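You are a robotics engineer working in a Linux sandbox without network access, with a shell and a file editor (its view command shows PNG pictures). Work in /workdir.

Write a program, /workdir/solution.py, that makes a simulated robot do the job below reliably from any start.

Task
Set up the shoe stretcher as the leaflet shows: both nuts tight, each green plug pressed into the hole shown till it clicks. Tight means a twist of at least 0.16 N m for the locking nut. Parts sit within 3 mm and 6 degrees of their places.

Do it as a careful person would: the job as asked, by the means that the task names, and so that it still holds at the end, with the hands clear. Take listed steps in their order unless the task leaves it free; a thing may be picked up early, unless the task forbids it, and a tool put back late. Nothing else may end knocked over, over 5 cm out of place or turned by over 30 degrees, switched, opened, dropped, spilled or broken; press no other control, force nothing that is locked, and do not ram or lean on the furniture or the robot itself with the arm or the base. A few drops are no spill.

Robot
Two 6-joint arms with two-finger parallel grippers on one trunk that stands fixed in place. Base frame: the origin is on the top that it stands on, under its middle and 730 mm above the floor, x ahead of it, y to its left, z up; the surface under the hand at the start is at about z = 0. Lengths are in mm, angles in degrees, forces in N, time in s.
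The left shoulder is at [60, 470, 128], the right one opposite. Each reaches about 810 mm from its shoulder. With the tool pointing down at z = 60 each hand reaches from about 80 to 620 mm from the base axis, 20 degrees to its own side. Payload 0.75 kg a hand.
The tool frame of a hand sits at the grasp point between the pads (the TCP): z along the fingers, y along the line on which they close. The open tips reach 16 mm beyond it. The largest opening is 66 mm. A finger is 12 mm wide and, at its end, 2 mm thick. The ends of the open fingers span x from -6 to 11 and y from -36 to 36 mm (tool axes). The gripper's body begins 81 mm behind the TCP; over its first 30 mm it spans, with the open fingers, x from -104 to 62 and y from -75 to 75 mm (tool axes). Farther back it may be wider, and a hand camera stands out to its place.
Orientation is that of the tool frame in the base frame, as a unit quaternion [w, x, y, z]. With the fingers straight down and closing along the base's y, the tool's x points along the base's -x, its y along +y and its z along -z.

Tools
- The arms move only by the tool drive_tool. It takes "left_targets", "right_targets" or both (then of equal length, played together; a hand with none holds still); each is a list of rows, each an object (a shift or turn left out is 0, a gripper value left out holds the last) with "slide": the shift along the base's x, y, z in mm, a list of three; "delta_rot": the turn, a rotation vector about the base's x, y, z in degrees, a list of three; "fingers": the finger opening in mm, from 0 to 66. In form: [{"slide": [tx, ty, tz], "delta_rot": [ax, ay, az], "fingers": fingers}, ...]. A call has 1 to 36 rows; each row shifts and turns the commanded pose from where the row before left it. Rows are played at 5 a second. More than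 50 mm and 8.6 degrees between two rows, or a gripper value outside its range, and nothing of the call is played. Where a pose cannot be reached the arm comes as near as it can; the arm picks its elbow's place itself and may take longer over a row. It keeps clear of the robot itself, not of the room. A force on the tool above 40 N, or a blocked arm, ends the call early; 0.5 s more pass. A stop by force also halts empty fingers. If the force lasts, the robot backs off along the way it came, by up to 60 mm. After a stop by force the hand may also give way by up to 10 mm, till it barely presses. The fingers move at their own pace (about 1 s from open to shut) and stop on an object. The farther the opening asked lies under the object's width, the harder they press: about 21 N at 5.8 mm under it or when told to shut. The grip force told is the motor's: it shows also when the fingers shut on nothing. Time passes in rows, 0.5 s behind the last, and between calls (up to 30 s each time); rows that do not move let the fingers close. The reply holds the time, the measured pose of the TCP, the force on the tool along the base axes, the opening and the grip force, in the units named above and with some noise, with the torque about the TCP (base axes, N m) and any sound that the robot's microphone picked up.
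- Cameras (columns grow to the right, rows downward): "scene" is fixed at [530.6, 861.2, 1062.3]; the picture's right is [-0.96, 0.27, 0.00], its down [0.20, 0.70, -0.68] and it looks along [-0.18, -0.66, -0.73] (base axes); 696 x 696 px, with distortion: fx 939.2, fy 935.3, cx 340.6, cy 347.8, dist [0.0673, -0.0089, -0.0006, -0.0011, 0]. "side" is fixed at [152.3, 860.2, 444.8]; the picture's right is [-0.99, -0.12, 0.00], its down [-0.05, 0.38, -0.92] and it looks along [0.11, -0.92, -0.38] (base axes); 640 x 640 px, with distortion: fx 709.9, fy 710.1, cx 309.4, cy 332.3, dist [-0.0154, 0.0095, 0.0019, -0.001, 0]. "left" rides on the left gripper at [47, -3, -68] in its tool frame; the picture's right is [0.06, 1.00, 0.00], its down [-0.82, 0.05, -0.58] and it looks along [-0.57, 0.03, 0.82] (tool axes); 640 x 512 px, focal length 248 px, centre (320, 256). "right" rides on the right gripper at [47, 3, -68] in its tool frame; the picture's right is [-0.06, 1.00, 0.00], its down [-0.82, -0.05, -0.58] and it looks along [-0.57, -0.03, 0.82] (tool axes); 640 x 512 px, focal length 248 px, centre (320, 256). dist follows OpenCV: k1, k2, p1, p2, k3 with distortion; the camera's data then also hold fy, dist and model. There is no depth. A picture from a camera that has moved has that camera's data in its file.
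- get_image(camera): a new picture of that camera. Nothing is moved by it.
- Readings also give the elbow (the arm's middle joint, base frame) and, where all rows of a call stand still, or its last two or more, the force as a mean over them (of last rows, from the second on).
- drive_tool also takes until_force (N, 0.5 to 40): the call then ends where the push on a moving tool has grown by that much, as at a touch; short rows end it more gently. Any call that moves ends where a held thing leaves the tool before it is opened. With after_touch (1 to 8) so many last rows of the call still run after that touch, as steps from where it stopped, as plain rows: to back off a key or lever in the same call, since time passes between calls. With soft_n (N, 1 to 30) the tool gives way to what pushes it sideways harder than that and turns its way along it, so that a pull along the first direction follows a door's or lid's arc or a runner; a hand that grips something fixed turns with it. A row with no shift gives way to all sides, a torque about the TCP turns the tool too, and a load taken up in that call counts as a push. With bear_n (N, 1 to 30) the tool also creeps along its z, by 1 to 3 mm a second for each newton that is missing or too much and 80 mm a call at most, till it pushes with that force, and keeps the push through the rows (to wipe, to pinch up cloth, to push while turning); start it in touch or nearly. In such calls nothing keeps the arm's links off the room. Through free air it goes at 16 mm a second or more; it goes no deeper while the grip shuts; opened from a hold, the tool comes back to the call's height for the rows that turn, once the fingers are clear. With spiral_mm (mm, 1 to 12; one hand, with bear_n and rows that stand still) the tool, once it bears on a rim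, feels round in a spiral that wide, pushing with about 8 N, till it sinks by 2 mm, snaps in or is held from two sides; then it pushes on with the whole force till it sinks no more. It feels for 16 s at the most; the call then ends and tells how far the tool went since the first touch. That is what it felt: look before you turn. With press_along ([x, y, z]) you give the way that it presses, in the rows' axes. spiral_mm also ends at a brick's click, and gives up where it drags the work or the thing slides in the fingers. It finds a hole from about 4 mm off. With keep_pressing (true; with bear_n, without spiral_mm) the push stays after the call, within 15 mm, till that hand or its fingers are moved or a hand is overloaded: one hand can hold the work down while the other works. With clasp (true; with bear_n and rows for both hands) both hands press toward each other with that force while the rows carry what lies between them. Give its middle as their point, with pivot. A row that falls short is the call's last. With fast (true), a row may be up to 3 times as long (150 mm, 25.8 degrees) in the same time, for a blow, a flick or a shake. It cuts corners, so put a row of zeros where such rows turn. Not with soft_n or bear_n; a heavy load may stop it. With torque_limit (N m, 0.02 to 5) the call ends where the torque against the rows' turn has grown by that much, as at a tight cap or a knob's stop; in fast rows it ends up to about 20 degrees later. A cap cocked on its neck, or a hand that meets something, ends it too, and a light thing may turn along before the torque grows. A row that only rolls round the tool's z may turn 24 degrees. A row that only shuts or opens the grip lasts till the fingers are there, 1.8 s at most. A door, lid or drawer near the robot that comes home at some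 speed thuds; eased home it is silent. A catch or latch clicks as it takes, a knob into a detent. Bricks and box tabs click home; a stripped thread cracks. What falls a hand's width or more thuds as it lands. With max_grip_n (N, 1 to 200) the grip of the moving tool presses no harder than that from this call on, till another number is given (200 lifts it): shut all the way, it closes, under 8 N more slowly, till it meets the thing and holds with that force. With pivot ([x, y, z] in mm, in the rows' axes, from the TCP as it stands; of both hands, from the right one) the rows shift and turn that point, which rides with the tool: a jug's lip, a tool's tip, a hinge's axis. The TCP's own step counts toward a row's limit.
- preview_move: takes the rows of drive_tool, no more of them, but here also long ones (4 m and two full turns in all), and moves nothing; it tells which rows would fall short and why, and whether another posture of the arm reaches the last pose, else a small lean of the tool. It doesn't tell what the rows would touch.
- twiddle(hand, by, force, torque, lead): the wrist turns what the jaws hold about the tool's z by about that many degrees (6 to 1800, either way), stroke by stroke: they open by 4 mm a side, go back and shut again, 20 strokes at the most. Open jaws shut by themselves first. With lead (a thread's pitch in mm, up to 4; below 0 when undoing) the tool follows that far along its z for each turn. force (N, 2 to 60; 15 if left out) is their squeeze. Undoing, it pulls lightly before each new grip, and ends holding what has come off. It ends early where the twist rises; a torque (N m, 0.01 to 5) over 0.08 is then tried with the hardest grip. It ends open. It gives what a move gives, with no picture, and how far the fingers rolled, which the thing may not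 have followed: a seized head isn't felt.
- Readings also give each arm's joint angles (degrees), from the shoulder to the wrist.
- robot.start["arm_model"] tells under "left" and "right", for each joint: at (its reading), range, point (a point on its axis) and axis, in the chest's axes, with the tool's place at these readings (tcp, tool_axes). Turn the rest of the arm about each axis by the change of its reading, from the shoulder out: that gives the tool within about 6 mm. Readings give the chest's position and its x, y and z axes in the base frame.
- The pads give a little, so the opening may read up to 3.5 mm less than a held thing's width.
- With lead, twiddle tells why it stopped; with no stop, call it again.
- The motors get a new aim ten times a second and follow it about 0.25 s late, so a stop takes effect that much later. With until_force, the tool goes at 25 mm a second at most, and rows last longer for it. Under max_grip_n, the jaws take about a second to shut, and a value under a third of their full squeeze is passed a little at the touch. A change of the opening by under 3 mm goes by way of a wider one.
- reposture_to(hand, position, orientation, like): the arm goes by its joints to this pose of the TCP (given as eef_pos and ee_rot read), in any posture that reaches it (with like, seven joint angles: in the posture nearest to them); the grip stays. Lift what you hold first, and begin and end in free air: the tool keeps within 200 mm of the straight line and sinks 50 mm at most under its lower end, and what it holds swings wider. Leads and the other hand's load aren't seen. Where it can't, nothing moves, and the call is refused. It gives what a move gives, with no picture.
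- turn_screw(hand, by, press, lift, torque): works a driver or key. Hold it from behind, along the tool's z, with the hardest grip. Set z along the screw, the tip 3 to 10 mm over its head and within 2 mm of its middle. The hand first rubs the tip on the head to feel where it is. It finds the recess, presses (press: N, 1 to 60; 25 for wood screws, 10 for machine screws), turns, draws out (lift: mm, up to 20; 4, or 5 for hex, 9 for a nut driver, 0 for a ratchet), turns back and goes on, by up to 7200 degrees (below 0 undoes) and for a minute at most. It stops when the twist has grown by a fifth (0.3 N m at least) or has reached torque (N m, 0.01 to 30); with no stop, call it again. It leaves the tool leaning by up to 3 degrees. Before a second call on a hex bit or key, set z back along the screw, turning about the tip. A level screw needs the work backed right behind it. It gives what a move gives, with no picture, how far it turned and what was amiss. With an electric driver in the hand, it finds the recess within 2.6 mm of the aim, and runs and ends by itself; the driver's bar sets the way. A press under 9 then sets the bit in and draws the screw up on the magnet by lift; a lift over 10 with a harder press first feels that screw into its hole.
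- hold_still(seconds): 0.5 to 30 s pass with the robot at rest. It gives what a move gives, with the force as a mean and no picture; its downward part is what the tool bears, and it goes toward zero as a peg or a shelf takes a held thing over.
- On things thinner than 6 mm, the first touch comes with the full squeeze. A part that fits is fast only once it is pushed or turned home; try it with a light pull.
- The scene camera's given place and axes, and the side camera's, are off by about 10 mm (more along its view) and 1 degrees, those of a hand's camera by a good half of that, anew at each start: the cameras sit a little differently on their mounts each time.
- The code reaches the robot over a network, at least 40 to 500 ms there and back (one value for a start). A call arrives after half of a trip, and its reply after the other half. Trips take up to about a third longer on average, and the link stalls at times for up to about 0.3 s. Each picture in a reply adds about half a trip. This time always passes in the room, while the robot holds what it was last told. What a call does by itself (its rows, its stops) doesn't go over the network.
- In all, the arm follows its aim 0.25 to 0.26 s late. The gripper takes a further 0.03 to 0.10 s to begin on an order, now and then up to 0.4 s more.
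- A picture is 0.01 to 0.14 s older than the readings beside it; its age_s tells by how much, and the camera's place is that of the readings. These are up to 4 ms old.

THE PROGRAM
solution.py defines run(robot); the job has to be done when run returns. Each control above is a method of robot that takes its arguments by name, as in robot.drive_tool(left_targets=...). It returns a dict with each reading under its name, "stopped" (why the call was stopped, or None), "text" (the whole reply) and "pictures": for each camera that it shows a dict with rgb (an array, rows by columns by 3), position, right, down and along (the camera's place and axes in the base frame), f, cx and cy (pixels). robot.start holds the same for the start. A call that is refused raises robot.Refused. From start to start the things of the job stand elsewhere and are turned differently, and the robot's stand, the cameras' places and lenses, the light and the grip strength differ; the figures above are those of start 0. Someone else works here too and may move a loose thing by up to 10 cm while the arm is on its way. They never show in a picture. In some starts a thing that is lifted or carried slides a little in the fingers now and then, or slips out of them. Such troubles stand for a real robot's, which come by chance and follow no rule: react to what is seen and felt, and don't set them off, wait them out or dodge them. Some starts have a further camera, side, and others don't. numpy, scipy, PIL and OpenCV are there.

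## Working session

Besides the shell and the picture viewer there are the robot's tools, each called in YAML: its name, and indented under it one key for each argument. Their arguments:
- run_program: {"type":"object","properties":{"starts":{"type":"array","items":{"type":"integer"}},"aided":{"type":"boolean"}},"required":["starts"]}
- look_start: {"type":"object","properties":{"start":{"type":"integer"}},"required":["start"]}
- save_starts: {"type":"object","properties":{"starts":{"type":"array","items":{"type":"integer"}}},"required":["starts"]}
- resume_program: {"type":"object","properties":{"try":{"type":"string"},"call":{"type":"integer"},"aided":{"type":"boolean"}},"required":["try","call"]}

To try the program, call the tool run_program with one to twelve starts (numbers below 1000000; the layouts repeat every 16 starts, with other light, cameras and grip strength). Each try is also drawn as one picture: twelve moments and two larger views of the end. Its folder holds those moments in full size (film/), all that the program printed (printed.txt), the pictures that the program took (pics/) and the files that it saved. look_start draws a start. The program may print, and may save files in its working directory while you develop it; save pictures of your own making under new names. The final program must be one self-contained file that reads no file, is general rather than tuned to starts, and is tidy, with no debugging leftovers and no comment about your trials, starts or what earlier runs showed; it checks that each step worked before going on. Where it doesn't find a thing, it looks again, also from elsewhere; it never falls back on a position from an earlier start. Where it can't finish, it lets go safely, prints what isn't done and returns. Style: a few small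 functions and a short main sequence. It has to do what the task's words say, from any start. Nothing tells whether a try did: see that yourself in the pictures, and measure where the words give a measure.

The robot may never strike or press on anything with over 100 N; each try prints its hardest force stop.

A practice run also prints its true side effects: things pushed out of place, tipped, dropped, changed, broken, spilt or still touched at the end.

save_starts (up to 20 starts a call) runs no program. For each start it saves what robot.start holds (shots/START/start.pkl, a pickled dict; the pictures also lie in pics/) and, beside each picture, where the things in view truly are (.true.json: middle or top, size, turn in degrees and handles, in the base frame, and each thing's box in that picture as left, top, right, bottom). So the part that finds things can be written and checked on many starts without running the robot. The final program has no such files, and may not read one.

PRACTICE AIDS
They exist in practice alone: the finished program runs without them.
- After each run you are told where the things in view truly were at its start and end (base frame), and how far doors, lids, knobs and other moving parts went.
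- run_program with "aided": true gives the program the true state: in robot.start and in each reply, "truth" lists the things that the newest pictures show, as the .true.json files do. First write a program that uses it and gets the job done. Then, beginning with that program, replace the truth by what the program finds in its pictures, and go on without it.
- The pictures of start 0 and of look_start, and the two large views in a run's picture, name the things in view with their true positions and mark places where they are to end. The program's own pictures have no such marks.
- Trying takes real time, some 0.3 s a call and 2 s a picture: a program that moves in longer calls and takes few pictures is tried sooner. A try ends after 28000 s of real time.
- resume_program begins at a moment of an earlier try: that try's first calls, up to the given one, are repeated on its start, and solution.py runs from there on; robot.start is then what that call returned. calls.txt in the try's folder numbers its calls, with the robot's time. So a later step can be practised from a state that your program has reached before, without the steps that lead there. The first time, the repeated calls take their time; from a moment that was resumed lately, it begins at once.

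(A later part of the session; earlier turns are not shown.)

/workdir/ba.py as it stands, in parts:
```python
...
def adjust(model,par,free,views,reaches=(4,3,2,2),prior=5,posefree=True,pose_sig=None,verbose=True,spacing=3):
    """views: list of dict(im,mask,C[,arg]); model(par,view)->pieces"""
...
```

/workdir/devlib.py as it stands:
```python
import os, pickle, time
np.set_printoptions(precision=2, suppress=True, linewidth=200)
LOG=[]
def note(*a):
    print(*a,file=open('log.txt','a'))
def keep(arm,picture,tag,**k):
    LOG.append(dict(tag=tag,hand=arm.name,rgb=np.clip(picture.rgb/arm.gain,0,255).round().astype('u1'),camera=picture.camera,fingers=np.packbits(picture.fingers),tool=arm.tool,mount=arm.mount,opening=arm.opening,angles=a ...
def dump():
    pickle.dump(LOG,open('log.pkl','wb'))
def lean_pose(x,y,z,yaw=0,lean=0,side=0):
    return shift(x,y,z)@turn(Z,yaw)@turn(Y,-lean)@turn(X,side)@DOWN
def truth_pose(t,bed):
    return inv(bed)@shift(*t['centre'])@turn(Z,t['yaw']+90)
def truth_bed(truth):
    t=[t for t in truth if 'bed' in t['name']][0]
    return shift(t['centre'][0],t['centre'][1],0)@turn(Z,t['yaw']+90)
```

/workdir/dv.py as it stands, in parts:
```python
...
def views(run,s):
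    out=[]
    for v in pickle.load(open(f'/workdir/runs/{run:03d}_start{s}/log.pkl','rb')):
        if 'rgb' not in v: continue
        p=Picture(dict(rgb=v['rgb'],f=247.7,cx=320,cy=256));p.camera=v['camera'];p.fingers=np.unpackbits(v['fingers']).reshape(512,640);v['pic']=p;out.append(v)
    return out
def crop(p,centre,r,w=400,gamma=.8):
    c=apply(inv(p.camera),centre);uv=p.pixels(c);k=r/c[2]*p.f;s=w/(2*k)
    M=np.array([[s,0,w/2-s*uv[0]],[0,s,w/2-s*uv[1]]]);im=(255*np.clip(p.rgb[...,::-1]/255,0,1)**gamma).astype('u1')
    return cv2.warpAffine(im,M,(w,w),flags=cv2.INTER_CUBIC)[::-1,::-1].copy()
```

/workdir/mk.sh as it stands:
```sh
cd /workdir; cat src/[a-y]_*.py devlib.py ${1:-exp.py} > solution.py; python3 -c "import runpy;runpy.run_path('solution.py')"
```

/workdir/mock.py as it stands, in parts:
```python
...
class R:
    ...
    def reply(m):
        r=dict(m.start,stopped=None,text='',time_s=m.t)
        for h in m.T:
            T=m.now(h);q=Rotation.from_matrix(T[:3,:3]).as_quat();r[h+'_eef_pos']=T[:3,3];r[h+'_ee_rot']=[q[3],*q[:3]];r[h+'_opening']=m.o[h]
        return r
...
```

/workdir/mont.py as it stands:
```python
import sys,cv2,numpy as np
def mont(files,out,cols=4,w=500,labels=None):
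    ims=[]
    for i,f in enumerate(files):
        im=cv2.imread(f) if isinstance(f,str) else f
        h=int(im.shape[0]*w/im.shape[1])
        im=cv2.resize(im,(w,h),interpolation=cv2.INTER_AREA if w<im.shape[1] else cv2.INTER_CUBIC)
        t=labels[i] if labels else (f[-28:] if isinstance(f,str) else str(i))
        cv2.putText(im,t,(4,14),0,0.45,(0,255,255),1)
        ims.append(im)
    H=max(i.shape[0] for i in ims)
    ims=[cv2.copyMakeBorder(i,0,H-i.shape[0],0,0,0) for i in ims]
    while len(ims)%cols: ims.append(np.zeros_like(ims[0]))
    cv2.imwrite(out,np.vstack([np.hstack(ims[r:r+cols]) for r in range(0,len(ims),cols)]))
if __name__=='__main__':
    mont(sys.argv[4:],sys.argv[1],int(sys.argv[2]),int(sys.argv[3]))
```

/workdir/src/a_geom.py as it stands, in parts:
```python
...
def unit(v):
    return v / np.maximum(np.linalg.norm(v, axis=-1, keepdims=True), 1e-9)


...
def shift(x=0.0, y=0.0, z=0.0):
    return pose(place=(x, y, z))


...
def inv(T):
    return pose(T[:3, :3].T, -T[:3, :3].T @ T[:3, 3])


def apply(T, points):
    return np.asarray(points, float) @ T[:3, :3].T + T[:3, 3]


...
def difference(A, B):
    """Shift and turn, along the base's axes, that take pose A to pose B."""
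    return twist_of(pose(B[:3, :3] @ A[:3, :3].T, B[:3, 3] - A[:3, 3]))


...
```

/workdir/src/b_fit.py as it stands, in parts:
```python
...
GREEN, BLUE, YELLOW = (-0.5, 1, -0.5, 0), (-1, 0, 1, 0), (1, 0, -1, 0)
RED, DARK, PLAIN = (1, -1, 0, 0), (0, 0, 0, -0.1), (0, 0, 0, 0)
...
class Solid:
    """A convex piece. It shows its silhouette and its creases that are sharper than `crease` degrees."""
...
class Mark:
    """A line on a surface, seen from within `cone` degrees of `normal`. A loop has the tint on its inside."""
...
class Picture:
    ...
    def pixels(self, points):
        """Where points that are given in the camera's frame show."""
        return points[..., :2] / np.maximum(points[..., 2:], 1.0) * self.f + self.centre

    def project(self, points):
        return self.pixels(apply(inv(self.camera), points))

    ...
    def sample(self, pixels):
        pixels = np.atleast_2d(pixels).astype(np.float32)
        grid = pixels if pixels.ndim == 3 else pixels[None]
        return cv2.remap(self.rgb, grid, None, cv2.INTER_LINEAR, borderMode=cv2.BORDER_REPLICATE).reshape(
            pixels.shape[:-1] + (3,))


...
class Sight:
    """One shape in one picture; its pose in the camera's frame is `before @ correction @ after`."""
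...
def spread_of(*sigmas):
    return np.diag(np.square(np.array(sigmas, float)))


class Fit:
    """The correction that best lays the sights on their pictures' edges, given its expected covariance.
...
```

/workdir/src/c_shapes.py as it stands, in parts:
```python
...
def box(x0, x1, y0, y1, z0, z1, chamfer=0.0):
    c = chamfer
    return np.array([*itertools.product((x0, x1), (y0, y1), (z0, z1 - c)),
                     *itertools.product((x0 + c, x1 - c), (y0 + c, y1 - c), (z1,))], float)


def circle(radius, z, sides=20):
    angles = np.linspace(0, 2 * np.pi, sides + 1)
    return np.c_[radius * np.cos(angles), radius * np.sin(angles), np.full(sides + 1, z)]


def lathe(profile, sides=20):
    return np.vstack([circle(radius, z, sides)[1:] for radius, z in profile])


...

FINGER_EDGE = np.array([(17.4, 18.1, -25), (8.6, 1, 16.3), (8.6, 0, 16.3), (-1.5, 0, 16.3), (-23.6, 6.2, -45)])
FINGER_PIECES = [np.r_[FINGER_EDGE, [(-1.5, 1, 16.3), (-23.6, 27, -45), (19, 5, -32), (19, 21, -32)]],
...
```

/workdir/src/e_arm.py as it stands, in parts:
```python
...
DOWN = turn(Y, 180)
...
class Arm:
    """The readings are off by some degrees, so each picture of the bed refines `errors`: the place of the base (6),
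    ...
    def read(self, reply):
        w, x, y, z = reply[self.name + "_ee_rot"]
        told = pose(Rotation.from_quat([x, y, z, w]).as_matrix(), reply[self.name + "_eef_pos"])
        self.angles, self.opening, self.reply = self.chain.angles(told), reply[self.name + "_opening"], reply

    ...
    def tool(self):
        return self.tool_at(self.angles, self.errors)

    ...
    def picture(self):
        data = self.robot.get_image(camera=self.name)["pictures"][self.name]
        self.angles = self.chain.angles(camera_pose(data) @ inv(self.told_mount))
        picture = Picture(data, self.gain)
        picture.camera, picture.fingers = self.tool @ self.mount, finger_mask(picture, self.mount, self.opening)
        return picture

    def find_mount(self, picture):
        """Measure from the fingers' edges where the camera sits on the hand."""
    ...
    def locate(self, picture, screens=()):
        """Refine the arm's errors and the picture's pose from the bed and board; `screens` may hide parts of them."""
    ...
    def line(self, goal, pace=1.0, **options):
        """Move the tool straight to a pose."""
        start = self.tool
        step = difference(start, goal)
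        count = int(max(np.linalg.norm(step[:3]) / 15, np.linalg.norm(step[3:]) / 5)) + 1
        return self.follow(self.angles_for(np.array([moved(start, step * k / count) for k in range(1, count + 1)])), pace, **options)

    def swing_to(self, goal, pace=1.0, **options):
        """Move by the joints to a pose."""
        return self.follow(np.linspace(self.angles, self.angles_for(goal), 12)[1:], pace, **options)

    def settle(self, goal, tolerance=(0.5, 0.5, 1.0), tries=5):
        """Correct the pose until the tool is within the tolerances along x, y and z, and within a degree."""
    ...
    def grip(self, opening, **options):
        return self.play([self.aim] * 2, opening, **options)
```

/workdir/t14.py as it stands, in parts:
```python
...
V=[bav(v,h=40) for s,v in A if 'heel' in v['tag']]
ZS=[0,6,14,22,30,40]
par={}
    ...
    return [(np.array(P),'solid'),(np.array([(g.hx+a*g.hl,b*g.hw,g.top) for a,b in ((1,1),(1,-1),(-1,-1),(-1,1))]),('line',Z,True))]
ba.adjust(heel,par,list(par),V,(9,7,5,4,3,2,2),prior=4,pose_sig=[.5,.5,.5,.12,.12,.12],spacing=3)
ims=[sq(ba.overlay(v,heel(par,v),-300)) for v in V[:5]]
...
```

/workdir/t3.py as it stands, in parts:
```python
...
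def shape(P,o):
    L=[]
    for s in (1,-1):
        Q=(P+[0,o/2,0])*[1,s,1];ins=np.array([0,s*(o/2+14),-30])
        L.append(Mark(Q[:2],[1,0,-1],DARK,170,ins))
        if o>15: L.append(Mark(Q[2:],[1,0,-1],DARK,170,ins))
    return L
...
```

View /workdir/tmp/m.png

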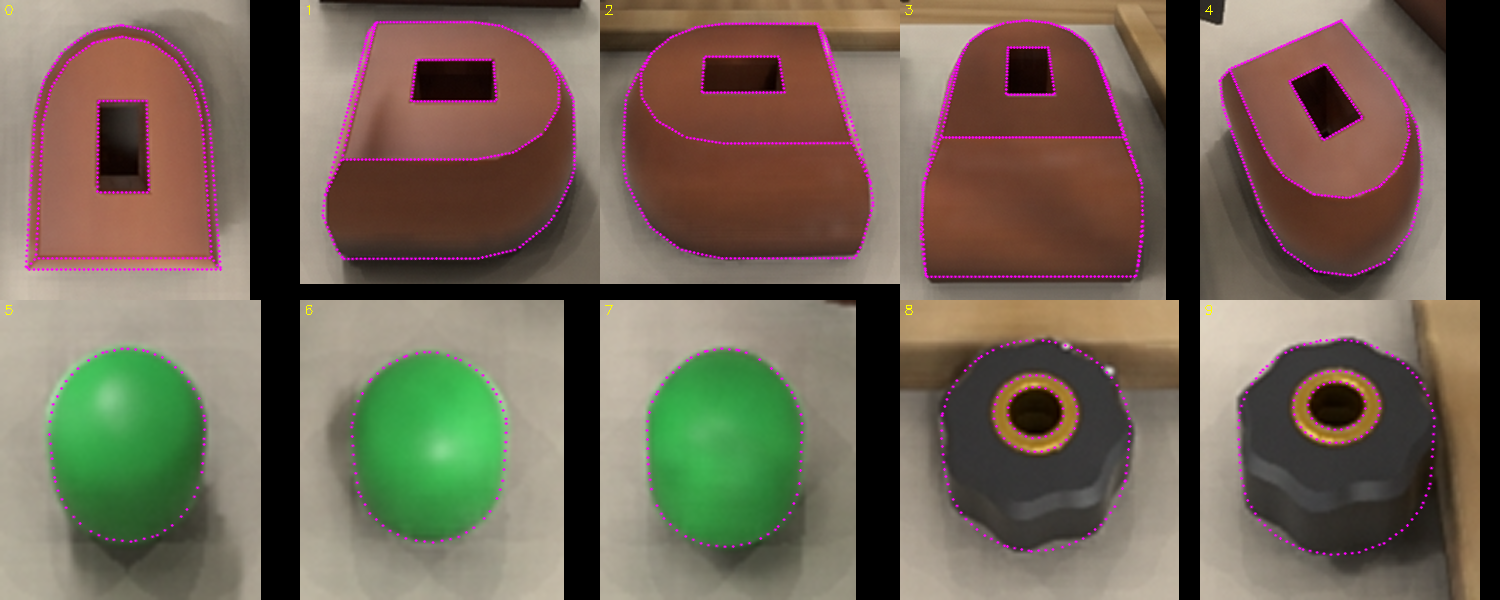

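```bash
cd /workdir && python3 - <<'EOF'
s=open('t14.py').read()
s=s.replace("ZS=[0,6,14,22,30,40]","ZS=[0,5,12,20,30,40]").replace("ba.adjust(heel,par,list(par),V,(9,7,5,4,3,2,2),prior=4,pose_sig=[.5,.5,.5,.12,.12,.12],spacing=3)","ba.adjust(heel,par,[k for k in par if k!='top'],V,(7,5,4,3,3,2,2,2,1.5),prior=3,pose_sig=[1,1,1,.2,.2,.2],spacing=2);print(np.mean([difference(v['C0'],v['C']) for v in V],0));ba.adjust(heel,par,list(par),V,(2,2,1.5,1.5),prior=3,pose_sig=[1,1,1,.2,.2,.2],spacing=2);print(np.mean([difference(v['C0'],v['C']) for v in V],0));sys.exit()")
open('t15.py','w').write(s)
EOF
python3 t15.py
```

```text
{'w0': 24.9, 'a0': -28.9, 'b0': 30.4, 'w1': 25.8, 'a1': -31.4, 'b1': 31.8, 'w2': 25.9, 'a2': -31.5, 'b2': 31.8, 'w3': 24.7, 'a3': -32.8, 'b3': 31.4, 'w4': 24.2, 'a4': -29.7, 'b4': 30.0, 'w5': 20.4, 'a5': -26.5, 'b5': 24.6, 'e': 108.2, 'hx': -2.5, 'hl': 10.5, 'hw': 6.3} med [0.22 0.27 0.33 0.34 0.23 0.24 0.27 0.31 0.31 0.37 0.31 0.28 0.32 0.27 0.27 0.4  0.29 0.23 0.4  0.36 0.22 0.34 0.32 0.27]
[0.02 0.14 0.21 0.01 0.04 0.01]
{'w0': 25.6, 'a0': -29.7, 'b0': 31.0, 'w1': 26.0, 'a1': -31.7, 'b1': 32.2, 'w2': 26.1, 'a2': -28.3, 'b2': 31.6, 'w3': 24.9, 'a3': -32.9, 'b3': 31.6, 'w4': 24.2, 'a4': -29.6, 'b4': 29.9, 'w5': 20.5, 'a5': -26.6, 'b5': 24.8, 'e': 108.2, 'hx': -2.5, 'hl': 10.6, 'hw': 6.3, 'top': 39.0} med [0.22 0.3  0.35 0.25 0.25 0.26 0.26 0.33 0.31 0.41 0.32 0.27 0.32 0.27 0.24 0.34 0.3  0.21 0.33 0.31 0.21 0.26 0.3  0.29]
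[-0.01  0.15 -0.15  0.01  0.05  0.01]
```

```bash
cd /workdir
python3 - <<'EOF'
s=open('src/c_shapes.py').read()
s=s.replace('''FINGER_EDGE = ''','''
def heel_shape(tint):
    """The origin lies under the slot, and the round side points along x."""
    arc = np.radians(np.linspace(-90, 90, 9))
    points = []
    for z, half, flat, round_end in ((0, 25, -27, 33), (6, 26, -29.1, 34.5), (20, 25.3, -29.8, 34.1), (30, 24, -27.2, 32.5),
                                     (39.3, 20.4, -24, 27.2)):
        points += [(flat, half, z), (flat, -half, z)]
        points += [(round_end - 1.08 * half * (1 - np.cos(a)), half * np.sin(a), z) for a in arc]
    slot = [(10.6 * a, 6.3 * b, 39.3) for a, b in ((1, 1), (1, -1), (-1, -1), (-1, 1), (1, 1))]
    return [Solid(points, tint, 50), Mark(slot, Z, DARK, inside=(0, 0, 39.3))]


def toe_holes(length, bulge):
    """The far and the near hole."""
    return np.array([(-43, 16 * bulge, 40.6), (-85, 16 * bulge, 33)]) - [(0, 0, 1.3), (0, 0, 3)] * np.array(length < 130)


def toe_shape(length, bulge, tint):
    """The origin lies at the foot of the back end of the flat side, and the toe points along -x."""
    ribs = [(0, 31.1, 51.7), (0.12, 33.8, 49), (0.25, 36.2, 44.7), (0.4, 37.7, 41.6), (0.55, 38, 38.7), (0.7, 35.6, 34.3),
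            (0.82, 30.4, 30), (0.92, 22.4, 25.6), (0.97, 14.3, 22.6), (1, 6.8, 17.6)]
    section = [(0, 0), (0, 1), (0.32, 1), (0.65, 0.953), (0.867, 0.828), (0.962, 0.657), (1, 0.29), (0.99, 0)]
    points = [(-length * along, bulge * width * a, height * b) for along, width, height in ribs for a, b in section]
    return [Solid(points, tint, 50)] + [Mark(circle(5.7, 0, 12) + hole, Z, DARK, 50) for hole in toe_holes(length, bulge)]


NUT = [Solid(lathe([(14.5, 5), (14.5, 13.7), (13.7, 15)], 24), DARK), Solid(lathe([(7, 0), (7, 5)], 12)),
       Mark(circle(6.5, 15.6), Z, YELLOW), Mark(circle(4.4, 15.6), Z, DARK)]
PLUG = [Solid(lathe([(9.9, 6.8), (9.9, 15.4), (9.1, 17.3), (7, 20.2), (3, 21.8)]), GREEN), Solid(lathe([(3, 0), (3, 7)], 10))]

FINGER_EDGE = ''')
open('src/c_shapes.py','w').write(s)
EOF
cat >> devlib.py <<'EOF'
PARTS={'long pale':(140,-1,YELLOW),'short pale':(120,1,YELLOW),'long dark':(140,1,RED),'short dark':(120,-1,RED)}
def truth_part(t,bed):
    """shape, pose"""
    T=truth_pose(t,bed);n=t['name']
    if 'toe' in n:
        L,b,tint=PARTS[n[:-10]];return toe_shape(L,b,tint),T@shift(L/2,-b*18.5,-26)
    if 'heel' in n: return heel_shape(YELLOW if 'pale' in n else RED),T@shift(-2.5,0,-20)
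    return (NUT,T@shift(z=-8)) if 'nut' in n else (PLUG,T@shift(z=-11))
def fit_part(pictures,shape,T,cov,reaches):
    c=shift(*shape[0].points.mean(0))
    f=Fit([Sight(p,shape,inv(p.camera)@T@c,inv(c)) for p in pictures],cov,reaches)
    return T@c@f.correction@inv(c),f
def look(a,tag,**k):
    p=a.picture();c0=p.camera
    if tag=='first': a.find_mount(p)
    f=a.locate(p);note(a.name,tag,'sup %.2f n %d'%(f.support,f.count),difference(c0,p.camera).round(1),'t',a.reply['time_s']);keep(a,p,tag,support=f.support,**k)
    return p
def setup(robot,both=True):
    truth=robot.start['truth'];bed=truth_bed(truth)
    arms=[Arm(robot,'left',1),Arm(robot,'right',-1)]
    for a in arms:
        a.base=inv(bed)
        a.line(shift(z=max(0,250-a.tool[2,3]))@a.tool);park(a)
    for a in arms:
        s=a.side
        for k,P in enumerate([(-80,s*130,260,0,-8),(-40,s*260,200,0,-12),(-20,s*130,160,-s*70,-10),(-70,s*60,170,s*50,10)]):
            a.swing_to(lean_pose(*P));look(a,'first' if k==0 else 'bed')
        park(a)
    return arms,truth,bed
def park(a): a.swing_to(a.base@lean_pose(300,a.side*500,260))
def up(a,z): a.line(shift(z=max(0,z-a.tool[2,3]))@a.tool)
def travel(a,T,z=170):
    up(a,z);a.swing_to(shift(z=max(0,z-T[2,3]))@T);a.line(T)
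def state(a):
    r=a.reply;return 'open %.1f grip %.1f F %s'%(a.opening,r[a.name+'_grasp_force'],np.array(r[a.name+'_force']))+' '+' | '.join(l for l in r['text'].split('\n') if not l.startswith(('left','right','time','chest')))[:300]
def pick(a,shape,T,G,opening,tag):
    travel(a,T@G@shift(z=-50));a.grip(opening)
    p=look(a,tag+' pre');T1,f=fit_part([p],shape,T,spread_of(3,3,.7,.5,.5,3),(8,4,2.5));note('  part',difference(T,T1),'sup %.2f'%f.support);T=T1
    a.line(T@G@shift(z=-12));a.settle(T@G@shift(z=-12),(1,1,2),2);a.line(T@G);note('  at',difference(T@G,a.tool))
    a.grip(0);a.grip(0);note('  shut',difference(T@G,a.tool),state(a));H=inv(a.tool)@T
    a.line(shift(z=40)@a.tool,.5)
    p=look(a,tag+' held',held=H);T1,f=fit_part([p],shape,p.camera@inv(a.mount)@H,spread_of(2,1,2,2,4,2),(10,6,4,2.5));H1=a.mount@inv(p.camera)@T1
    note('  held',difference(H,H1),'sup %.2f n %d'%(f.support,f.count),state(a));LOG[-1]['held']=H1;LOG[-1]['shape']=tag
    return T,H1
def grasp_of(name):
    if 'toe' in name: return shift(-PARTS[name[:-10]][0]*.43,PARTS[name[:-10]][1]*18.7,32)@DOWN@shift(x=-3.5)
    if 'heel' in name: return shift(0,0,25)@DOWN@shift(x=-3.5)
    return (shift(0,0,21) if 'nut' in name else shift(0,0,24.5))@DOWN@shift(x=-3.5)
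EOF
cat > exp.py <<'EOF'
def run(robot):
    (L,R),truth,bed=setup(robot)
    R.swing_to(lean_pose(-30,-90,235,90,65))
    done=set()
    try:
      for t in truth:
        n=t['name']
        if not('pale' in n or 'nut' in n or 'plug' in n) or n in done or t['centre'][1]<bed[1,3] or t['tilt']: continue
        done.add(n);shape,T=truth_part(t,bed)
        if 'nut' in n or 'plug' in n: T=shift(*T[:3,3])
        T,H=pick(L,shape,T,grasp_of(n),66 if 'heel' in n else 54 if 'toe' in n else 44 if 'nut' in n else 36,n)
        up(L,200)
        for P in ((-30,70,200,-90,90),(-30,30,200,-60,70),(-30,40,215,-120,75)):
            L.swing_to(lean_pose(*P));p=R.picture();keep(R,p,n+' shown',part=L.tool@H,other=L.tool)
        L.swing_to(shift(z=160)@T@inv(H));look(L,n+' back');L.line(shift(z=10)@T@inv(H));L.line(shift(z=-1)@T@inv(H),.3);note('  down',difference(T@inv(H),L.tool),state(L))
        L.grip(L.opening+12);L.grip(L.opening);up(L,120)
      for P in ((-30,120,220,0,0),(-30,120,220,-90,0),(-30,120,220,-45,30)):
          L.swing_to(lean_pose(*P));p=R.picture();keep(R,p,'hand',other=L.tool)
    finally: dump()
EOF
sh mk.sh && python3 mock.py 2
```

```text
time 268.8999999999948 pics 41
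```

run_program:
  starts: [2,10]
  aided: true

```text
start 2: the program ran to its end; ended at 310 s after 164 calls; force stops 0; side effects: none; picture: runs/010_start2/film.png
truly, at the start (base frame, mm): long pale toe block middle [380.0, 183.0, 38.0], turned -90.0 degrees; short pale toe block middle [390.0, 262.0, 38.0], turned -90.0 degrees; pale heel block middle [412.0, 350.0, 32.0], turned -90.0 degrees; long dark toe block middle [380.0, -193.0, 38.0], turned -90.0 degrees; short dark toe block middle [390.0, -272.0, 38.0], turned -90.0 degrees; dark heel block middle [412.0, -360.0, 32.0], turned -90.0 degrees; bunion plug middle [148.0, 259.0, 11.0], turned 152.0 degrees; bunion plug middle [154.0, 77.0, 11.0], turned 34.0 degrees; locking nut middle [208.0, 224.0, 20.0], turned 4.0 degrees; bunion plug middle [238.0, -347.0, 23.0], turned 122.0 degrees; bunion plug middle [293.0, -350.0, 23.0], turned 70.0 degrees; locking nut middle [142.0, -192.0, 8.0], turned -130.0 degrees; shoe stretcher bed middle [350.0, -5.0, 53.0], turned -90.0 degrees; cream work board middle [350.0, -5.0, 12.0], turned -90.0 degrees; shoe stretcher leaflet middle [620.0, 90.0, 133.0], turned -90.0 degrees
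truly, at the end (base frame, mm): long pale toe block middle [446.0, 192.0, 38.0], turned -93.0 degrees; short pale toe block middle [391.0, 263.0, 38.0], turned -92.0 degrees; pale heel block middle [415.0, 347.0, 32.0], turned -90.0 degrees; long dark toe block middle [380.0, -193.0, 38.0], turned -90.0 degrees; short dark toe block middle [390.0, -272.0, 38.0], turned -90.0 degrees; dark heel block middle [412.0, -360.0, 32.0], turned -90.0 degrees; bunion plug middle [149.0, 258.0, 11.0], turned 152.0 degrees; bunion plug middle [154.0, 77.0, 11.0], turned 34.0 degrees; locking nut middle [208.0, 224.0, 20.0], turned 5.0 degrees; bunion plug middle [238.0, -347.0, 23.0], turned 122.0 degrees; bunion plug middle [293.0, -350.0, 23.0], turned 70.0 degrees; locking nut middle [142.0, -192.0, 8.0], turned -130.0 degrees; shoe stretcher bed middle [350.0, -5.0, 53.0], turned -90.0 degrees; cream work board middle [350.0, -5.0, 12.0], turned -90.0 degrees; shoe stretcher leaflet middle [620.0, 90.0, 133.0], turned -90.0 degrees

start 10: the program ran to its end; ended at 330 s after 163 calls; force stops 1, the hardest at 45 N; side effects: none; picture: runs/010_start10/film.png
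truly, at the start (base frame, mm): long pale toe block middle [380.0, 133.0, 38.0], turned -90.0 degrees; short pale toe block middle [390.0, 212.0, 38.0], turned -90.0 degrees; pale heel block middle [412.0, 300.0, 32.0], turned -90.0 degrees; long dark toe block middle [244.0, -235.0, 38.0], turned 83.0 degrees; short dark toe block middle [390.0, -322.0, 38.0], turned -90.0 degrees; dark heel block middle [412.0, -410.0, 32.0], turned -90.0 degrees; bunion plug middle [153.0, 189.0, 11.0], turned -23.0 degrees; bunion plug middle [163.0, -39.0, 11.0], turned 92.0 degrees; locking nut middle [310.0, 300.0, 20.0], turned -90.0 degrees; bunion plug middle [169.0, -75.0, 11.0], turned -158.0 degrees; bunion plug middle [279.0, -418.0, 23.0], turned -115.0 degrees; locking nut middle [489.0, -269.0, 20.0], turned 56.0 degrees; shoe stretcher bed middle [350.0, -55.0, 53.0], turned -90.0 degrees; cream work board middle [350.0, -55.0, 12.0], turned -90.0 degrees; shoe stretcher leaflet middle [630.0, -55.0, 133.0], turned -90.0 degrees
truly, at the end (base frame, mm): long pale toe block middle [424.0, 140.0, 38.0], turned -110.0 degrees; short pale toe block middle [149.0, 17.0, 26.0], turned -166.0 degrees; pale heel block middle [416.0, 300.0, 32.0], turned -90.0 degrees; long dark toe block middle [244.0, -235.0, 38.0], turned 83.0 degrees; short dark toe block middle [390.0, -322.0, 38.0], turned -90.0 degrees; dark heel block middle [412.0, -410.0, 32.0], turned -90.0 degrees; bunion plug middle [156.0, 189.0, 9.0], turned -45.0 degrees; bunion plug middle [115.0, -68.0, 11.0], turned 137.0 degrees; locking nut middle [307.0, 299.0, 20.0], turned -87.0 degrees; bunion plug middle [169.0, -75.0, 11.0], turned -158.0 degrees; bunion plug middle [279.0, -418.0, 23.0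], turned -115.0 degrees; locking nut middle [489.0, -269.0, 20.0], turned 56.0 degrees; shoe stretcher bed middle [350.0, -55.0, 53.0], turned -90.0 degrees; cream work board middle [350.0, -55.0, 12.0], turned -90.0 degrees; shoe stretcher leaflet middle [630.0, -55.0, 133.0], turned -90.0 degrees
```

```bash
cd /workdir && tail -n +9 runs/010_start2/log.txt | cut -c1-200
```

```text
left long pale toe block pre sup 0.80 n 422 [ 0.1  0.6  0.9 -0.1  0.1  0. ] t 56.5
  part [ 0.03  1.95  1.18  0.41 -0.26  0.01] sup 0.95
  at [ 1.31  0.36  0.82 -0.14 -0.3   0.26]
  shut [ 0.88  0.87 -0.43  0.1  -0.41  0.27] open 36.6 grip 29.8 F [-0.5  0.6  4.8] 
left long pale toe block held sup 0.71 n 331 [ 0.3  0.1  0.6  0.1  0.1 -0. ] t 64.0
  held [-0.09  0.86 -0.1  -0.2   0.37 -0.11] sup 0.98 n 310 open 36.6 grip 29.8 F [-0.1  0.1 -5.4] 
left long pale toe block back sup 0.80 n 402 [ 0.4 -0.9 -1.1 -0.  -0.  -0. ] t 88.0
  down [ 0.52  0.58  0.12 -0.18 -0.29  0.32] open 35.1 grip 29.5 F [ 0.1 -0.3  1.4] stops so far: 1
left short pale toe block pre sup 0.83 n 231 [ 0.3  0.8 -1.3 -0.1 -0.1  0. ] t 101.4
  part [ 0.74  0.57 -0.74 -0.14  0.1  -0.09] sup 0.98
  at [ 1.08 -0.68  2.85 -0.47 -0.39  0.05]
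  shut [ 1.84  0.24  1.6  -0.12 -0.38  0.39] open 36.2 grip 29.7 F [-0.6 -0.1  4.9] stops so far: 1
left short pale toe block held sup 0.76 n 182 [-0.1  0.5 -0.1 -0.1 -0.1 -0. ] t 109.8
  held [ 0.03  0.17 -0.56  0.37 -0.14 -0.06] sup 0.99 n 307 open 36.2 grip 30.2 F [ 0.2 -0.2 -5.3] stops so far: 1
left short pale toe block back sup 0.82 n 277 [-0.6 -0.2  0.6 -0.   0.1 -0. ] t 130.8
  down [-1.7  -1.5   0.97 -0.58 -0.08  0.77] open 36.2 grip 29.7 F [-2.3 -0.2  8.4] stops so far: 1
left pale heel block pre sup 1.01 n 129 [-0.2 -1.1  0.1 -0.  -0.  -0.1] t 145.0
  part [-0.15 -0.06  1.41 -0.21  0.16 -0.43] sup 0.83
  at [-0.72  0.58 -0.04  0.04  0.05  0.01]
  shut [-1.02 -0.   -1.34  0.04  0.06  0.02] open 50.7 grip 30.2 F [-3.  2.  2.] stops so far: 1
left pale heel block held sup 0.56 n 99 [-0.  -0.2 -0.  -0.   0.  -0. ] t 152.9
  held [ 1.67  1.77 -0.99 -2.86  1.38 -0.54] sup 0.67 n 344 open 50.7 grip 29.5 F [ 0.5 -0.5 -4.3] stops so far: 1
left pale heel block back sup 0.73 n 291 [ 0.8  0.3 -1.3  0.1  0.   0.2] t 183.6
  down [ 2.02 -0.32  2.38  0.39 -0.56  0.36] open 50.7 grip 29.6 F [-0.7 -0.3  9.2] stops so far: 1
left bunion plug pre sup 0.82 n 189 [ 0.5 -0.8  0.3 -0.1 -0.1 -0.1] t 198.6
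  part [ 0.72 -0.07 -0.14 -0.   -0.02  0.01] sup 1.05
  at [-0.11  0.82 -0.47  0.41  0.36  0.2 ]
  shut [ 0.24  0.64 -1.07  0.19  0.23  0.21] open 18.2 grip 29.4 F [-0.6 -1.6  4.7] stops so far: 1
left bunion plug held sup 0.81 n 93 [-0.1  0.1 -0.3  0.  -0.1  0. ] t 207.2
  held [-0.5   0.69  0.55 -0.3  -0.13 -0.  ] sup 1.02 n 36 open 18.3 grip 30.0 F [ 0.3 -0.3 -5.9] stops so far: 1
left bunion plug back sup 0.85 n 349 [-0.6  1.   0.8 -0.   0.  -0.1] t 239.5
  down [ 1.47 -0.74 -0.04  0.33 -0.59  0.69] open 18.4 grip 29.6 F [ 0.2 -1.9  9.5] stops so far: 1
left locking nut pre sup 0.82 n 338 [-0.  -1.  -0.3  0.2  0.   0.1] t 253.7
  part [ 0.1   0.26  0.15 -0.   -0.03  0.31] sup 0.92
  at [ 0.74 -0.51  1.68  0.02 -0.29  0.46]
  shut [ 0.35 -0.13 -0.12  0.24 -0.06  0.47] open 28.6 grip 30.0 F [-1.3  0.7  2.7] stops so far: 1
left locking nut held sup 0.65 n 293 [ 0.1  0.2 -0.5  0.1 -0.   0. ] t 261.0
  held [-0.29 -0.22  0.14 -0.11 -0.63 -0.31] sup 0.89 n 130 open 28.6 grip 30.2 F [ 1.1 -0.6 -4.7] stops so far: 1
left locking nut back sup 0.91 n 348 [-0.3  0.1  0.9 -0.2  0.  -0. ] t 293.1
  down [ 0.87 -0.47  0.42  0.28 -0.51  0.54] open 28.6 grip 29.8 F [-0.7  0.2  8. ] stops so far: 1
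```

```bash
cd /workdir && grep -n -i "stop" runs/010_start2/calls.txt | cut -c1-250 | head; grep -n -i "stop" runs/010_start10/calls.txt | cut -c1-250 | head; sed -n 28,30p runs/010_start2/calls.txt | cut -c1-200; tail -n +9 runs/010_start10/log.txt | grep -v "^left" | cut -c1-160 | head -40
cat > t16.py <<'EOF'
from dv import *
ims=[]
for v in views(10,2):
    if 'shown' in v['tag']: ims.append(crop(v['pic'],apply(v['part'],[-60 if 'toe' in v['tag'] else 0,0,10]),85 if 'toe' in v['tag'] else 50 if 'heel' in v['tag'] else 25,330,.5))
mont(ims,'tmp/m.png',6,330)
EOF
python3 t16.py
```

```text
28 56.6 s get_image
29 58.1 s drive_tool
30 58.9 s drive_tool
  part [-0.2   1.6   0.56 -0.53  0.15  0.  ] sup 0.99
  at [-0.21 -0.75 -0.55 -0.15 -0.13 -0.  ]
  shut [ 0.25 -0.37 -1.24 -0.37  0.1   0.34] open 36.4 grip 33.4 F [-0.8  0.8  4.1] 
  held [ 0.06 -0.08 -0.62 -0.56  0.02 -0.37] sup 0.91 n 310 open 36.4 grip 33.1 F [-0.4 -0.8 -5.5] 
  down [-11.68  -3.54   1.15  -0.62  -0.3   -2.55] open 36.8 grip 33.3 F [-5.   3.6 -1. ] stops so far: 1, the hardest at 45 N
  part [ 0.63  0.56 -0.3  -0.17 -0.26 -0.1 ] sup 0.96
  at [-0.55 -2.57  3.13 -0.64 -0.35 -0.61]
  shut [-0.55 -1.98  2.45 -0.53 -0.35 -0.62] open 36.2 grip 33.2 F [-1.7  1.7  6.2] stops so far: 1, the hardest at 45 N
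  held [ 0.84 -1.29  0.18 -0.04  0.37 -0.38] sup 0.87 n 312 open 36.2 grip 33.1 F [ 0.7  0.9 -4.9] stops so far: 1, the hardest at 45 N
  down [-1.77 -0.32 -1.23 -0.44  0.01  0.22] open 0.1 grip 16.9 F [-4.2  1.5  1. ] stops so far: 2, the hardest at 45 N
  part [-1.03  0.14  1.73 -0.39  0.79 -0.18] sup 0.86
  at [ 0.8  -0.28  0.47 -0.43 -0.2  -0.39]
  shut [ 0.69 -0.08 -0.13 -0.43 -0.2  -0.29] open 51.0 grip 32.9 F [ 1.8 -0.9  7.3] stops so far: 2, the hardest at 45 N
  held [ 1.43  0.04 -0.07 -0.22  0.85  0.1 ] sup 0.70 n 356 open 51.0 grip 32.9 F [-1.   0.  -5.2] stops so far: 2, the hardest at 45 N
  down [ 0.76  0.01  0.89 -0.31 -0.32 -0.07] open 50.7 grip 33.1 F [ 0.3 -0.2  2.2] stops so far: 2, the hardest at 45 N
  part [ 0.04 -0.14  0.21 -0.01  0.01 -0.06] sup 1.05
  at [-0.78 -2.31  1.66 -0.65  0.14 -0.07]
  shut [-1.06 -2.   -0.13 -0.77  0.16  0.01] open 18.4 grip 33.0 F [-0.4 -0.4  3.3] stops so far: 2, the hardest at 45 N
  held [ 0.72 -2.24 -0.38  0.74 -0.05 -0.02] sup 1.05 n 38 open 18.4 grip 33.1 F [ 0.6  0.1 -5. ] stops so far: 2, the hardest at 45 N
  down [-2.08  0.78 -2.27  0.11  0.37 -0.02] open 18.3 grip 33.3 F [-2.   4.3  0.6] stops so far: 2, the hardest at 45 N
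  part [-1.68  0.11  0.32 -0.04 -0.07 -0.27] sup 0.92
  at [-1.48 -0.07  0.68 -0.05 -0.05 -0.35]
  shut [-1.32  0.   -0.01 -0.17 -0.15 -0.37] open 28.8 grip 33.4 F [ 4.  -1.8  7.7] stops so far: 2, the hardest at 45 N
  held [ 0.37 -0.08 -0.87  0.3  -1.24 -0.04] sup 0.90 n 136 open 28.8 grip 33.0 F [ 1.3 -1.2 -3.7] stops so far: 2, the hardest at 45 N
  down [-2.42 -0.68 -0.51 -0.18  0.66  0.15] open 28.8 grip 33.5 F [-10.6   6.2  10.6] stops so far: 2, the hardest at 45 N
```

View /workdir/tmp/m.png

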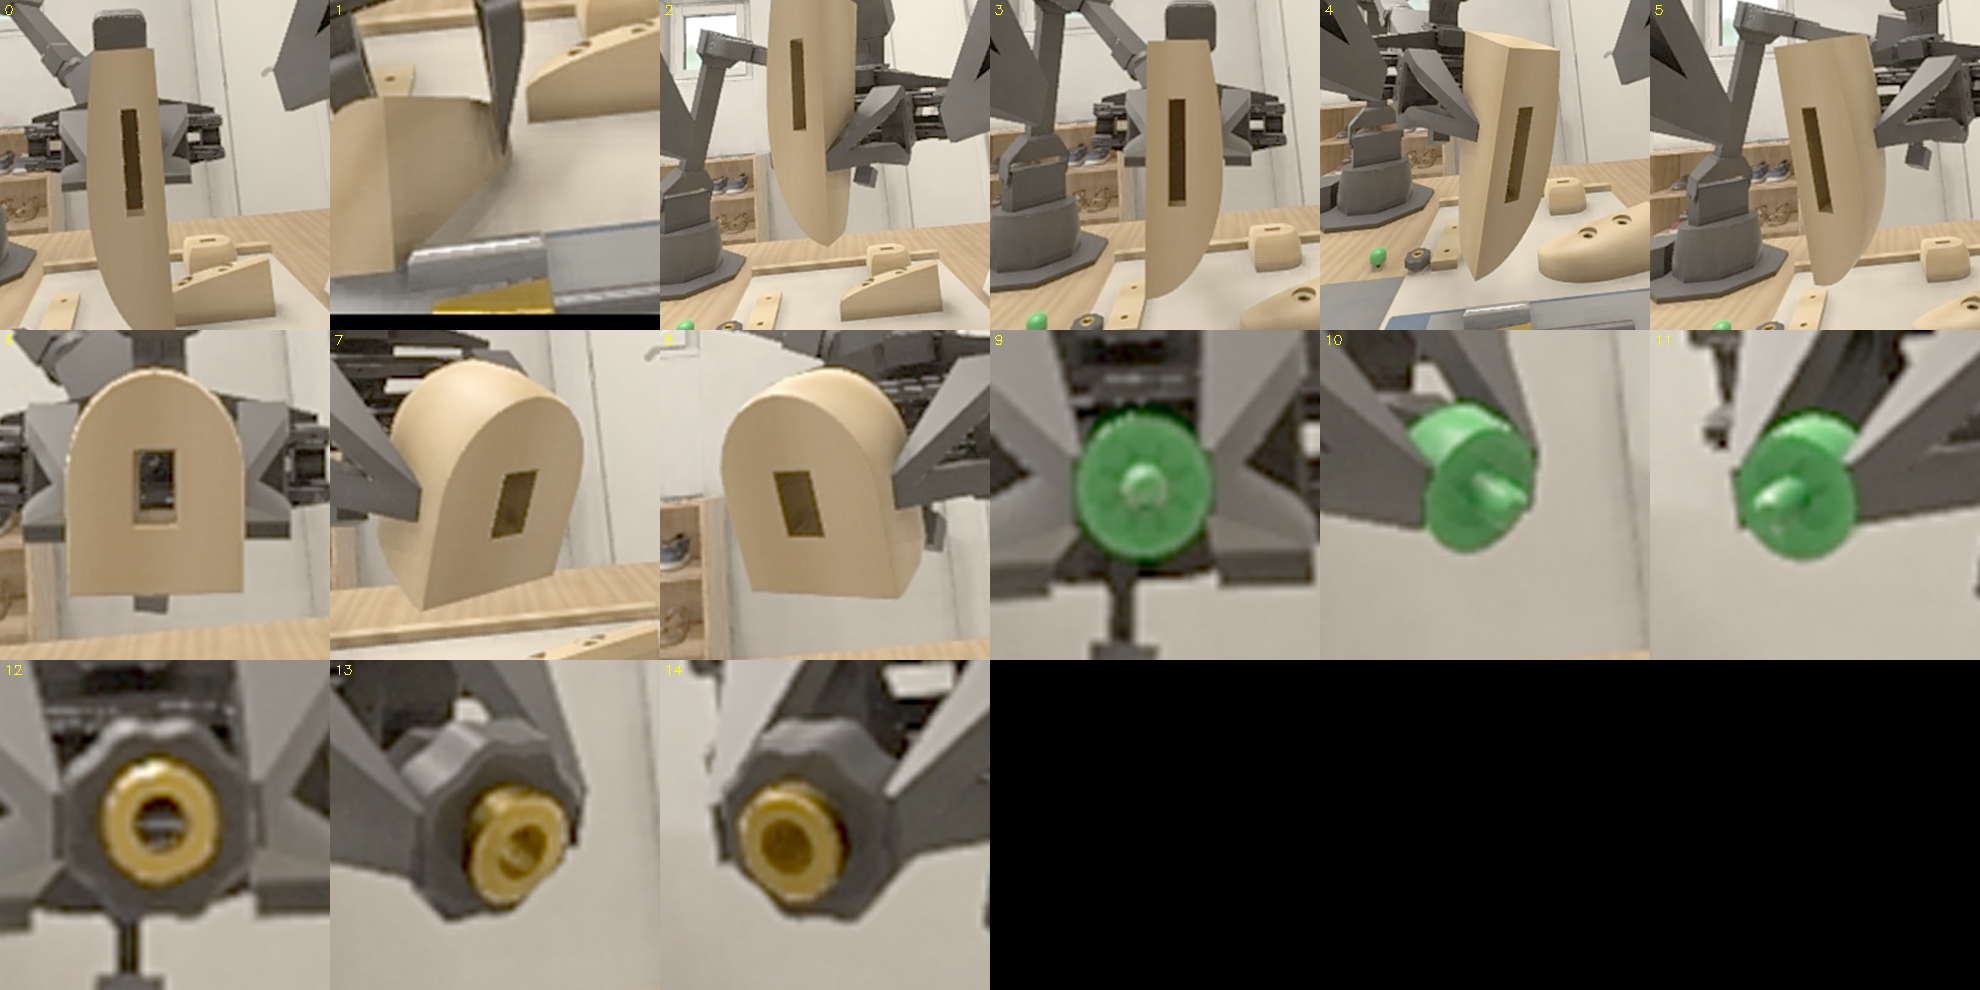

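View /workdir/runs/010_start10/film.png

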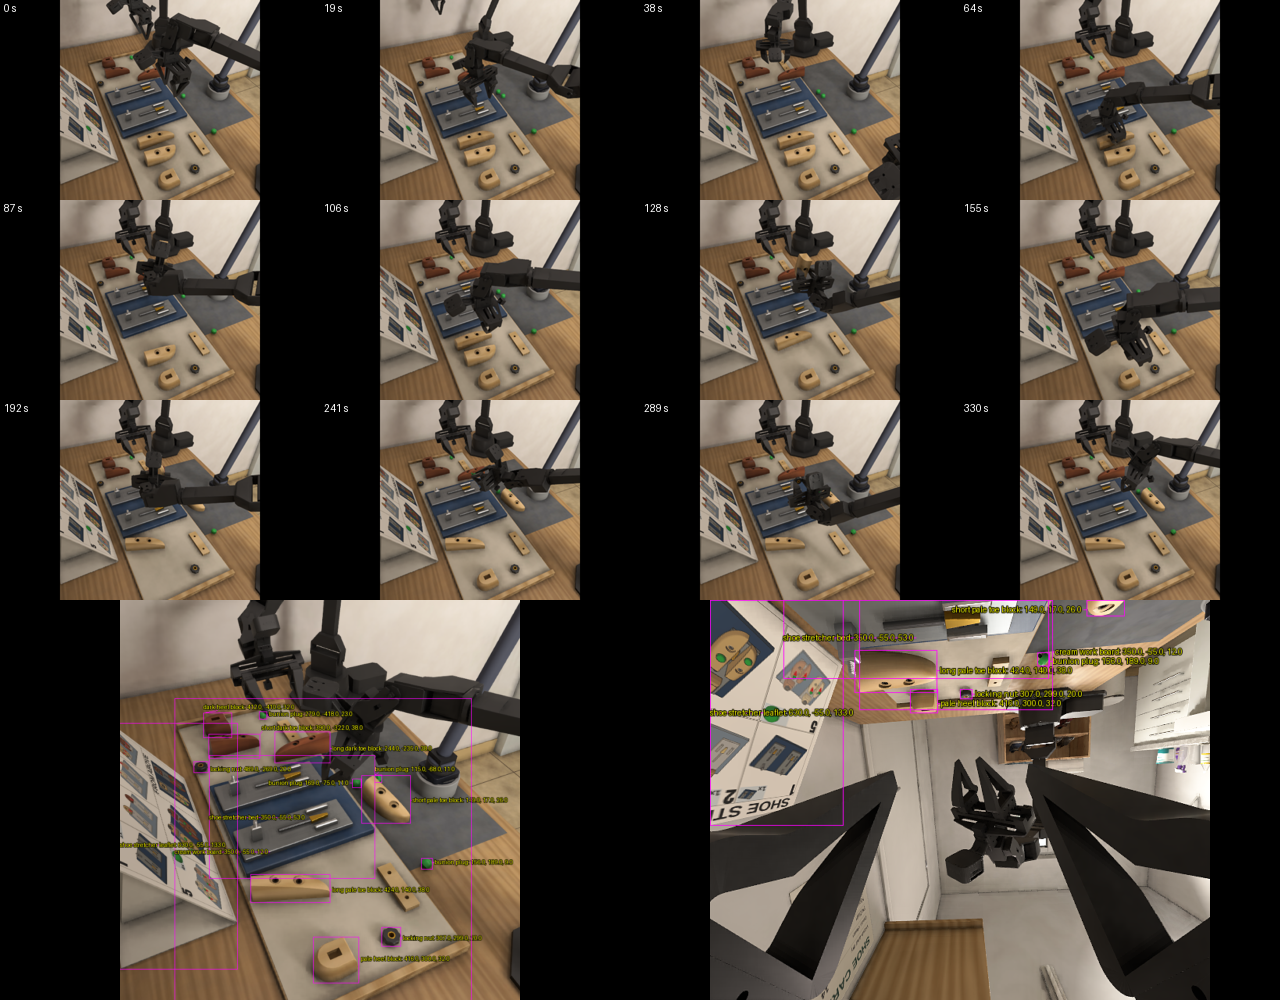

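```bash
cd /workdir && cat > t17.py <<'EOF'
from dv import *
exec(open('devlib.py').read())
import geo,ba
for s in (2,10):
  for v in views(10,s):
    if 'shown' in v['tag'] and ('toe' in v['tag'] or 'heel' in v['tag']):
        n=v['tag'];p=v['pic']
        if 'toe' in n: L,b,t=PARTS[n[:-16]];sh=toe_shape(L,b,t)
        else: sh=heel_shape(YELLOW);b=1
        T,f=fit_part([p],sh,v['part'],spread_of(4,4,4,3,3,3),(12,8,5,3,2))
        if f.support<.55 or f.count<80: continue
        C=inv(T)@p.camera
        if unit(C[:3,3]-[-50*('toe' in n),0,0])[2]>-.6: continue
        xs=np.arange(-100,30,.25);ys=np.arange(-20,40,.25)
        G=np.stack([*np.meshgrid(xs,ys*b),np.zeros((len(ys),len(xs)))],-1)
        im=p.sample(p.pixels(apply(inv(C),G)))[...,0]
        c=(-48,15) if 'toe' in n else (0,0)
        i,j=np.argmin(abs(ys-c[1])),np.argmin(abs(xs-c[0]))
        ref=np.median(im[i-36:i+36,j-100:j+100][[0,-1]]);m=(im<(ref+im[i-10:i+10,j].min())/2).astype('u1');nn,l,st,_=cv2.connectedComponentsWithStats(m)
        k=l[i,j]
        if k: 
            M=l==k;r=np.flatnonzero(M.sum(1)>M.sum(1).max()/2);q=np.flatnonzero(M.sum(0)>M.sum(0).max()/2)
            print(s,n,'sup %.2f'%f.support,'eye',unit(C[:3,3]),'x',xs[q[[0,-1]]],'y',ys[r[[0,-1]]],difference(v['part'],T).round(1))
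V=[dict(im=np.ascontiguousarray(v['rgb'][...,::-1]),mask=None,C=inv(v['part'])@v['camera'],tag=v['tag']) for v in views(10,2)+views(10,10) if 'shown' in v['tag']]
par=dict(r=14.5,z0=5,z1=14.5,rb=9,zb=0,ri=4.3)
def nut(p,v):
    g=type('g',(),p);return [(ba.lathe([(g.rb,g.zb),(g.rb,g.z0)],24),'solid'),(ba.lathe([(g.ri,g.zb)]),('line',-Z,True))]
ba.adjust(nut,par,['rb','ri','z0'],[v for v in V if 'nut' in v['tag']],(4,4,3,2,1.5),prior=2,pose_sig=[2,2,1,.1,.1,.1],spacing=1)
ims=[]
for v in views(10,2):
    if v['tag']=='hand':
        p=v['pic'];im=crop(p,apply(v['other'],[-10,0,-90]),150,520,.5);c=apply(inv(p.camera),apply(v['other'],[-10,0,-90]));uv=p.pixels(c);s=520/(2*150/c[2]*p.f)
        for B in (box(-104,62,-75,75,-111,-81),):
            U=519-((p.project(apply(v['other'],B[:8]))-uv)*s+260)
            for i in range(8):
                for j in range(i):
                    if (B[i]!=B[j]).sum()==1: cv2.line(im,tuple(U[i].astype(int)),tuple(U[j].astype(int)),(255,0,255),1)
        ims.append(im)
mont(ims,'tmp/m.png',3,520)
EOF
python3 t17.py
```

```text
2 long pale toe block shown sup 0.99 eye [-0.12 -0.06 -0.99] x [-77.75 -30.25] y [11. 19.] [-2.3 -1.5 -0.4  0.2 -0.6 -1.3]
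2 short pale toe block shown sup 1.03 eye [-0.17  0.14 -0.98] x [-80. -30.] y [11.   19.25] [-2.7 -1.8  2.9  0.1 -0.1  0.2]
2 short pale toe block shown sup 0.91 eye [ 0.15 -0.53 -0.84] x [-80.5  -29.75] y [10.75 19.25] [-1.2 -1.5  3.7 -0.3 -0.8  0.9]
2 short pale toe block shown sup 0.77 eye [-0.01  0.7  -0.71] x [-80.25 -30.  ] y [10.75 19.  ] [-3.2 -1.4  2.2 -0.2  0.1 -0.3]
2 pale heel block shown sup 0.92 eye [ 0.13 -0.02 -0.99] x [-4.75 12.  ] y [-6.    5.25] [-2.6 -5.4  2.   1.4 -0.  -0.6]
2 pale heel block shown sup 0.75 eye [ 0.48 -0.61 -0.63] x [-9.25 10.5 ] y [-5.75  5.75] [-1.  -5.4  1.9  3.9  2.1 -1.9]
2 pale heel block shown sup 0.80 eye [ 0.32  0.53 -0.78] x [-9.  10.5] y [-6.  6.] [-3.1 -3.3  0.1  2.8 -1.4 -3.9]
10 long pale toe block shown sup 1.01 eye [-0.15 -0.1  -0.98] x [-80.   -30.25] y [11.25 19.  ] [-2.8 -2.5  0.5  0.7 -0.4 -1. ]
10 long pale toe block shown sup 0.66 eye [-0.27  0.68 -0.68] x [-68.    29.75] y [11.75 39.75] [-0.8  5.   5.9  4.6  2.5  2.3]
10 short pale toe block shown sup 0.92 eye [-0.29  0.3  -0.91] x [-80. -30.] y [10.5  18.75] [-2.3 -2.3  3.1  0.3  0.3  0.6]
10 pale heel block shown sup 0.92 eye [ 0.15  0.02 -0.99] x [-8.   11.75] y [-5.25  5.5 ] [-0.  -4.7  2.1 -0.6  0.1  1. ]
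10 pale heel block shown sup 0.84 eye [ 0.52 -0.51 -0.69] x [-9.25 10.25] y [-6.    5.75] [-1.2  1.6  6.9  2.   0.6  0.1]
10 pale heel block shown sup 0.84 eye [ 0.32  0.6  -0.73] x [-9.   10.75] y [-5.75  6.  ] [ 0.7  1.9  6.5  1.2 -1.9 -1.7]
{'rb': 8.2, 'ri': 4.0, 'z0': 3.7} med [0.17 0.33 0.21 0.15 0.21 0.32]
```

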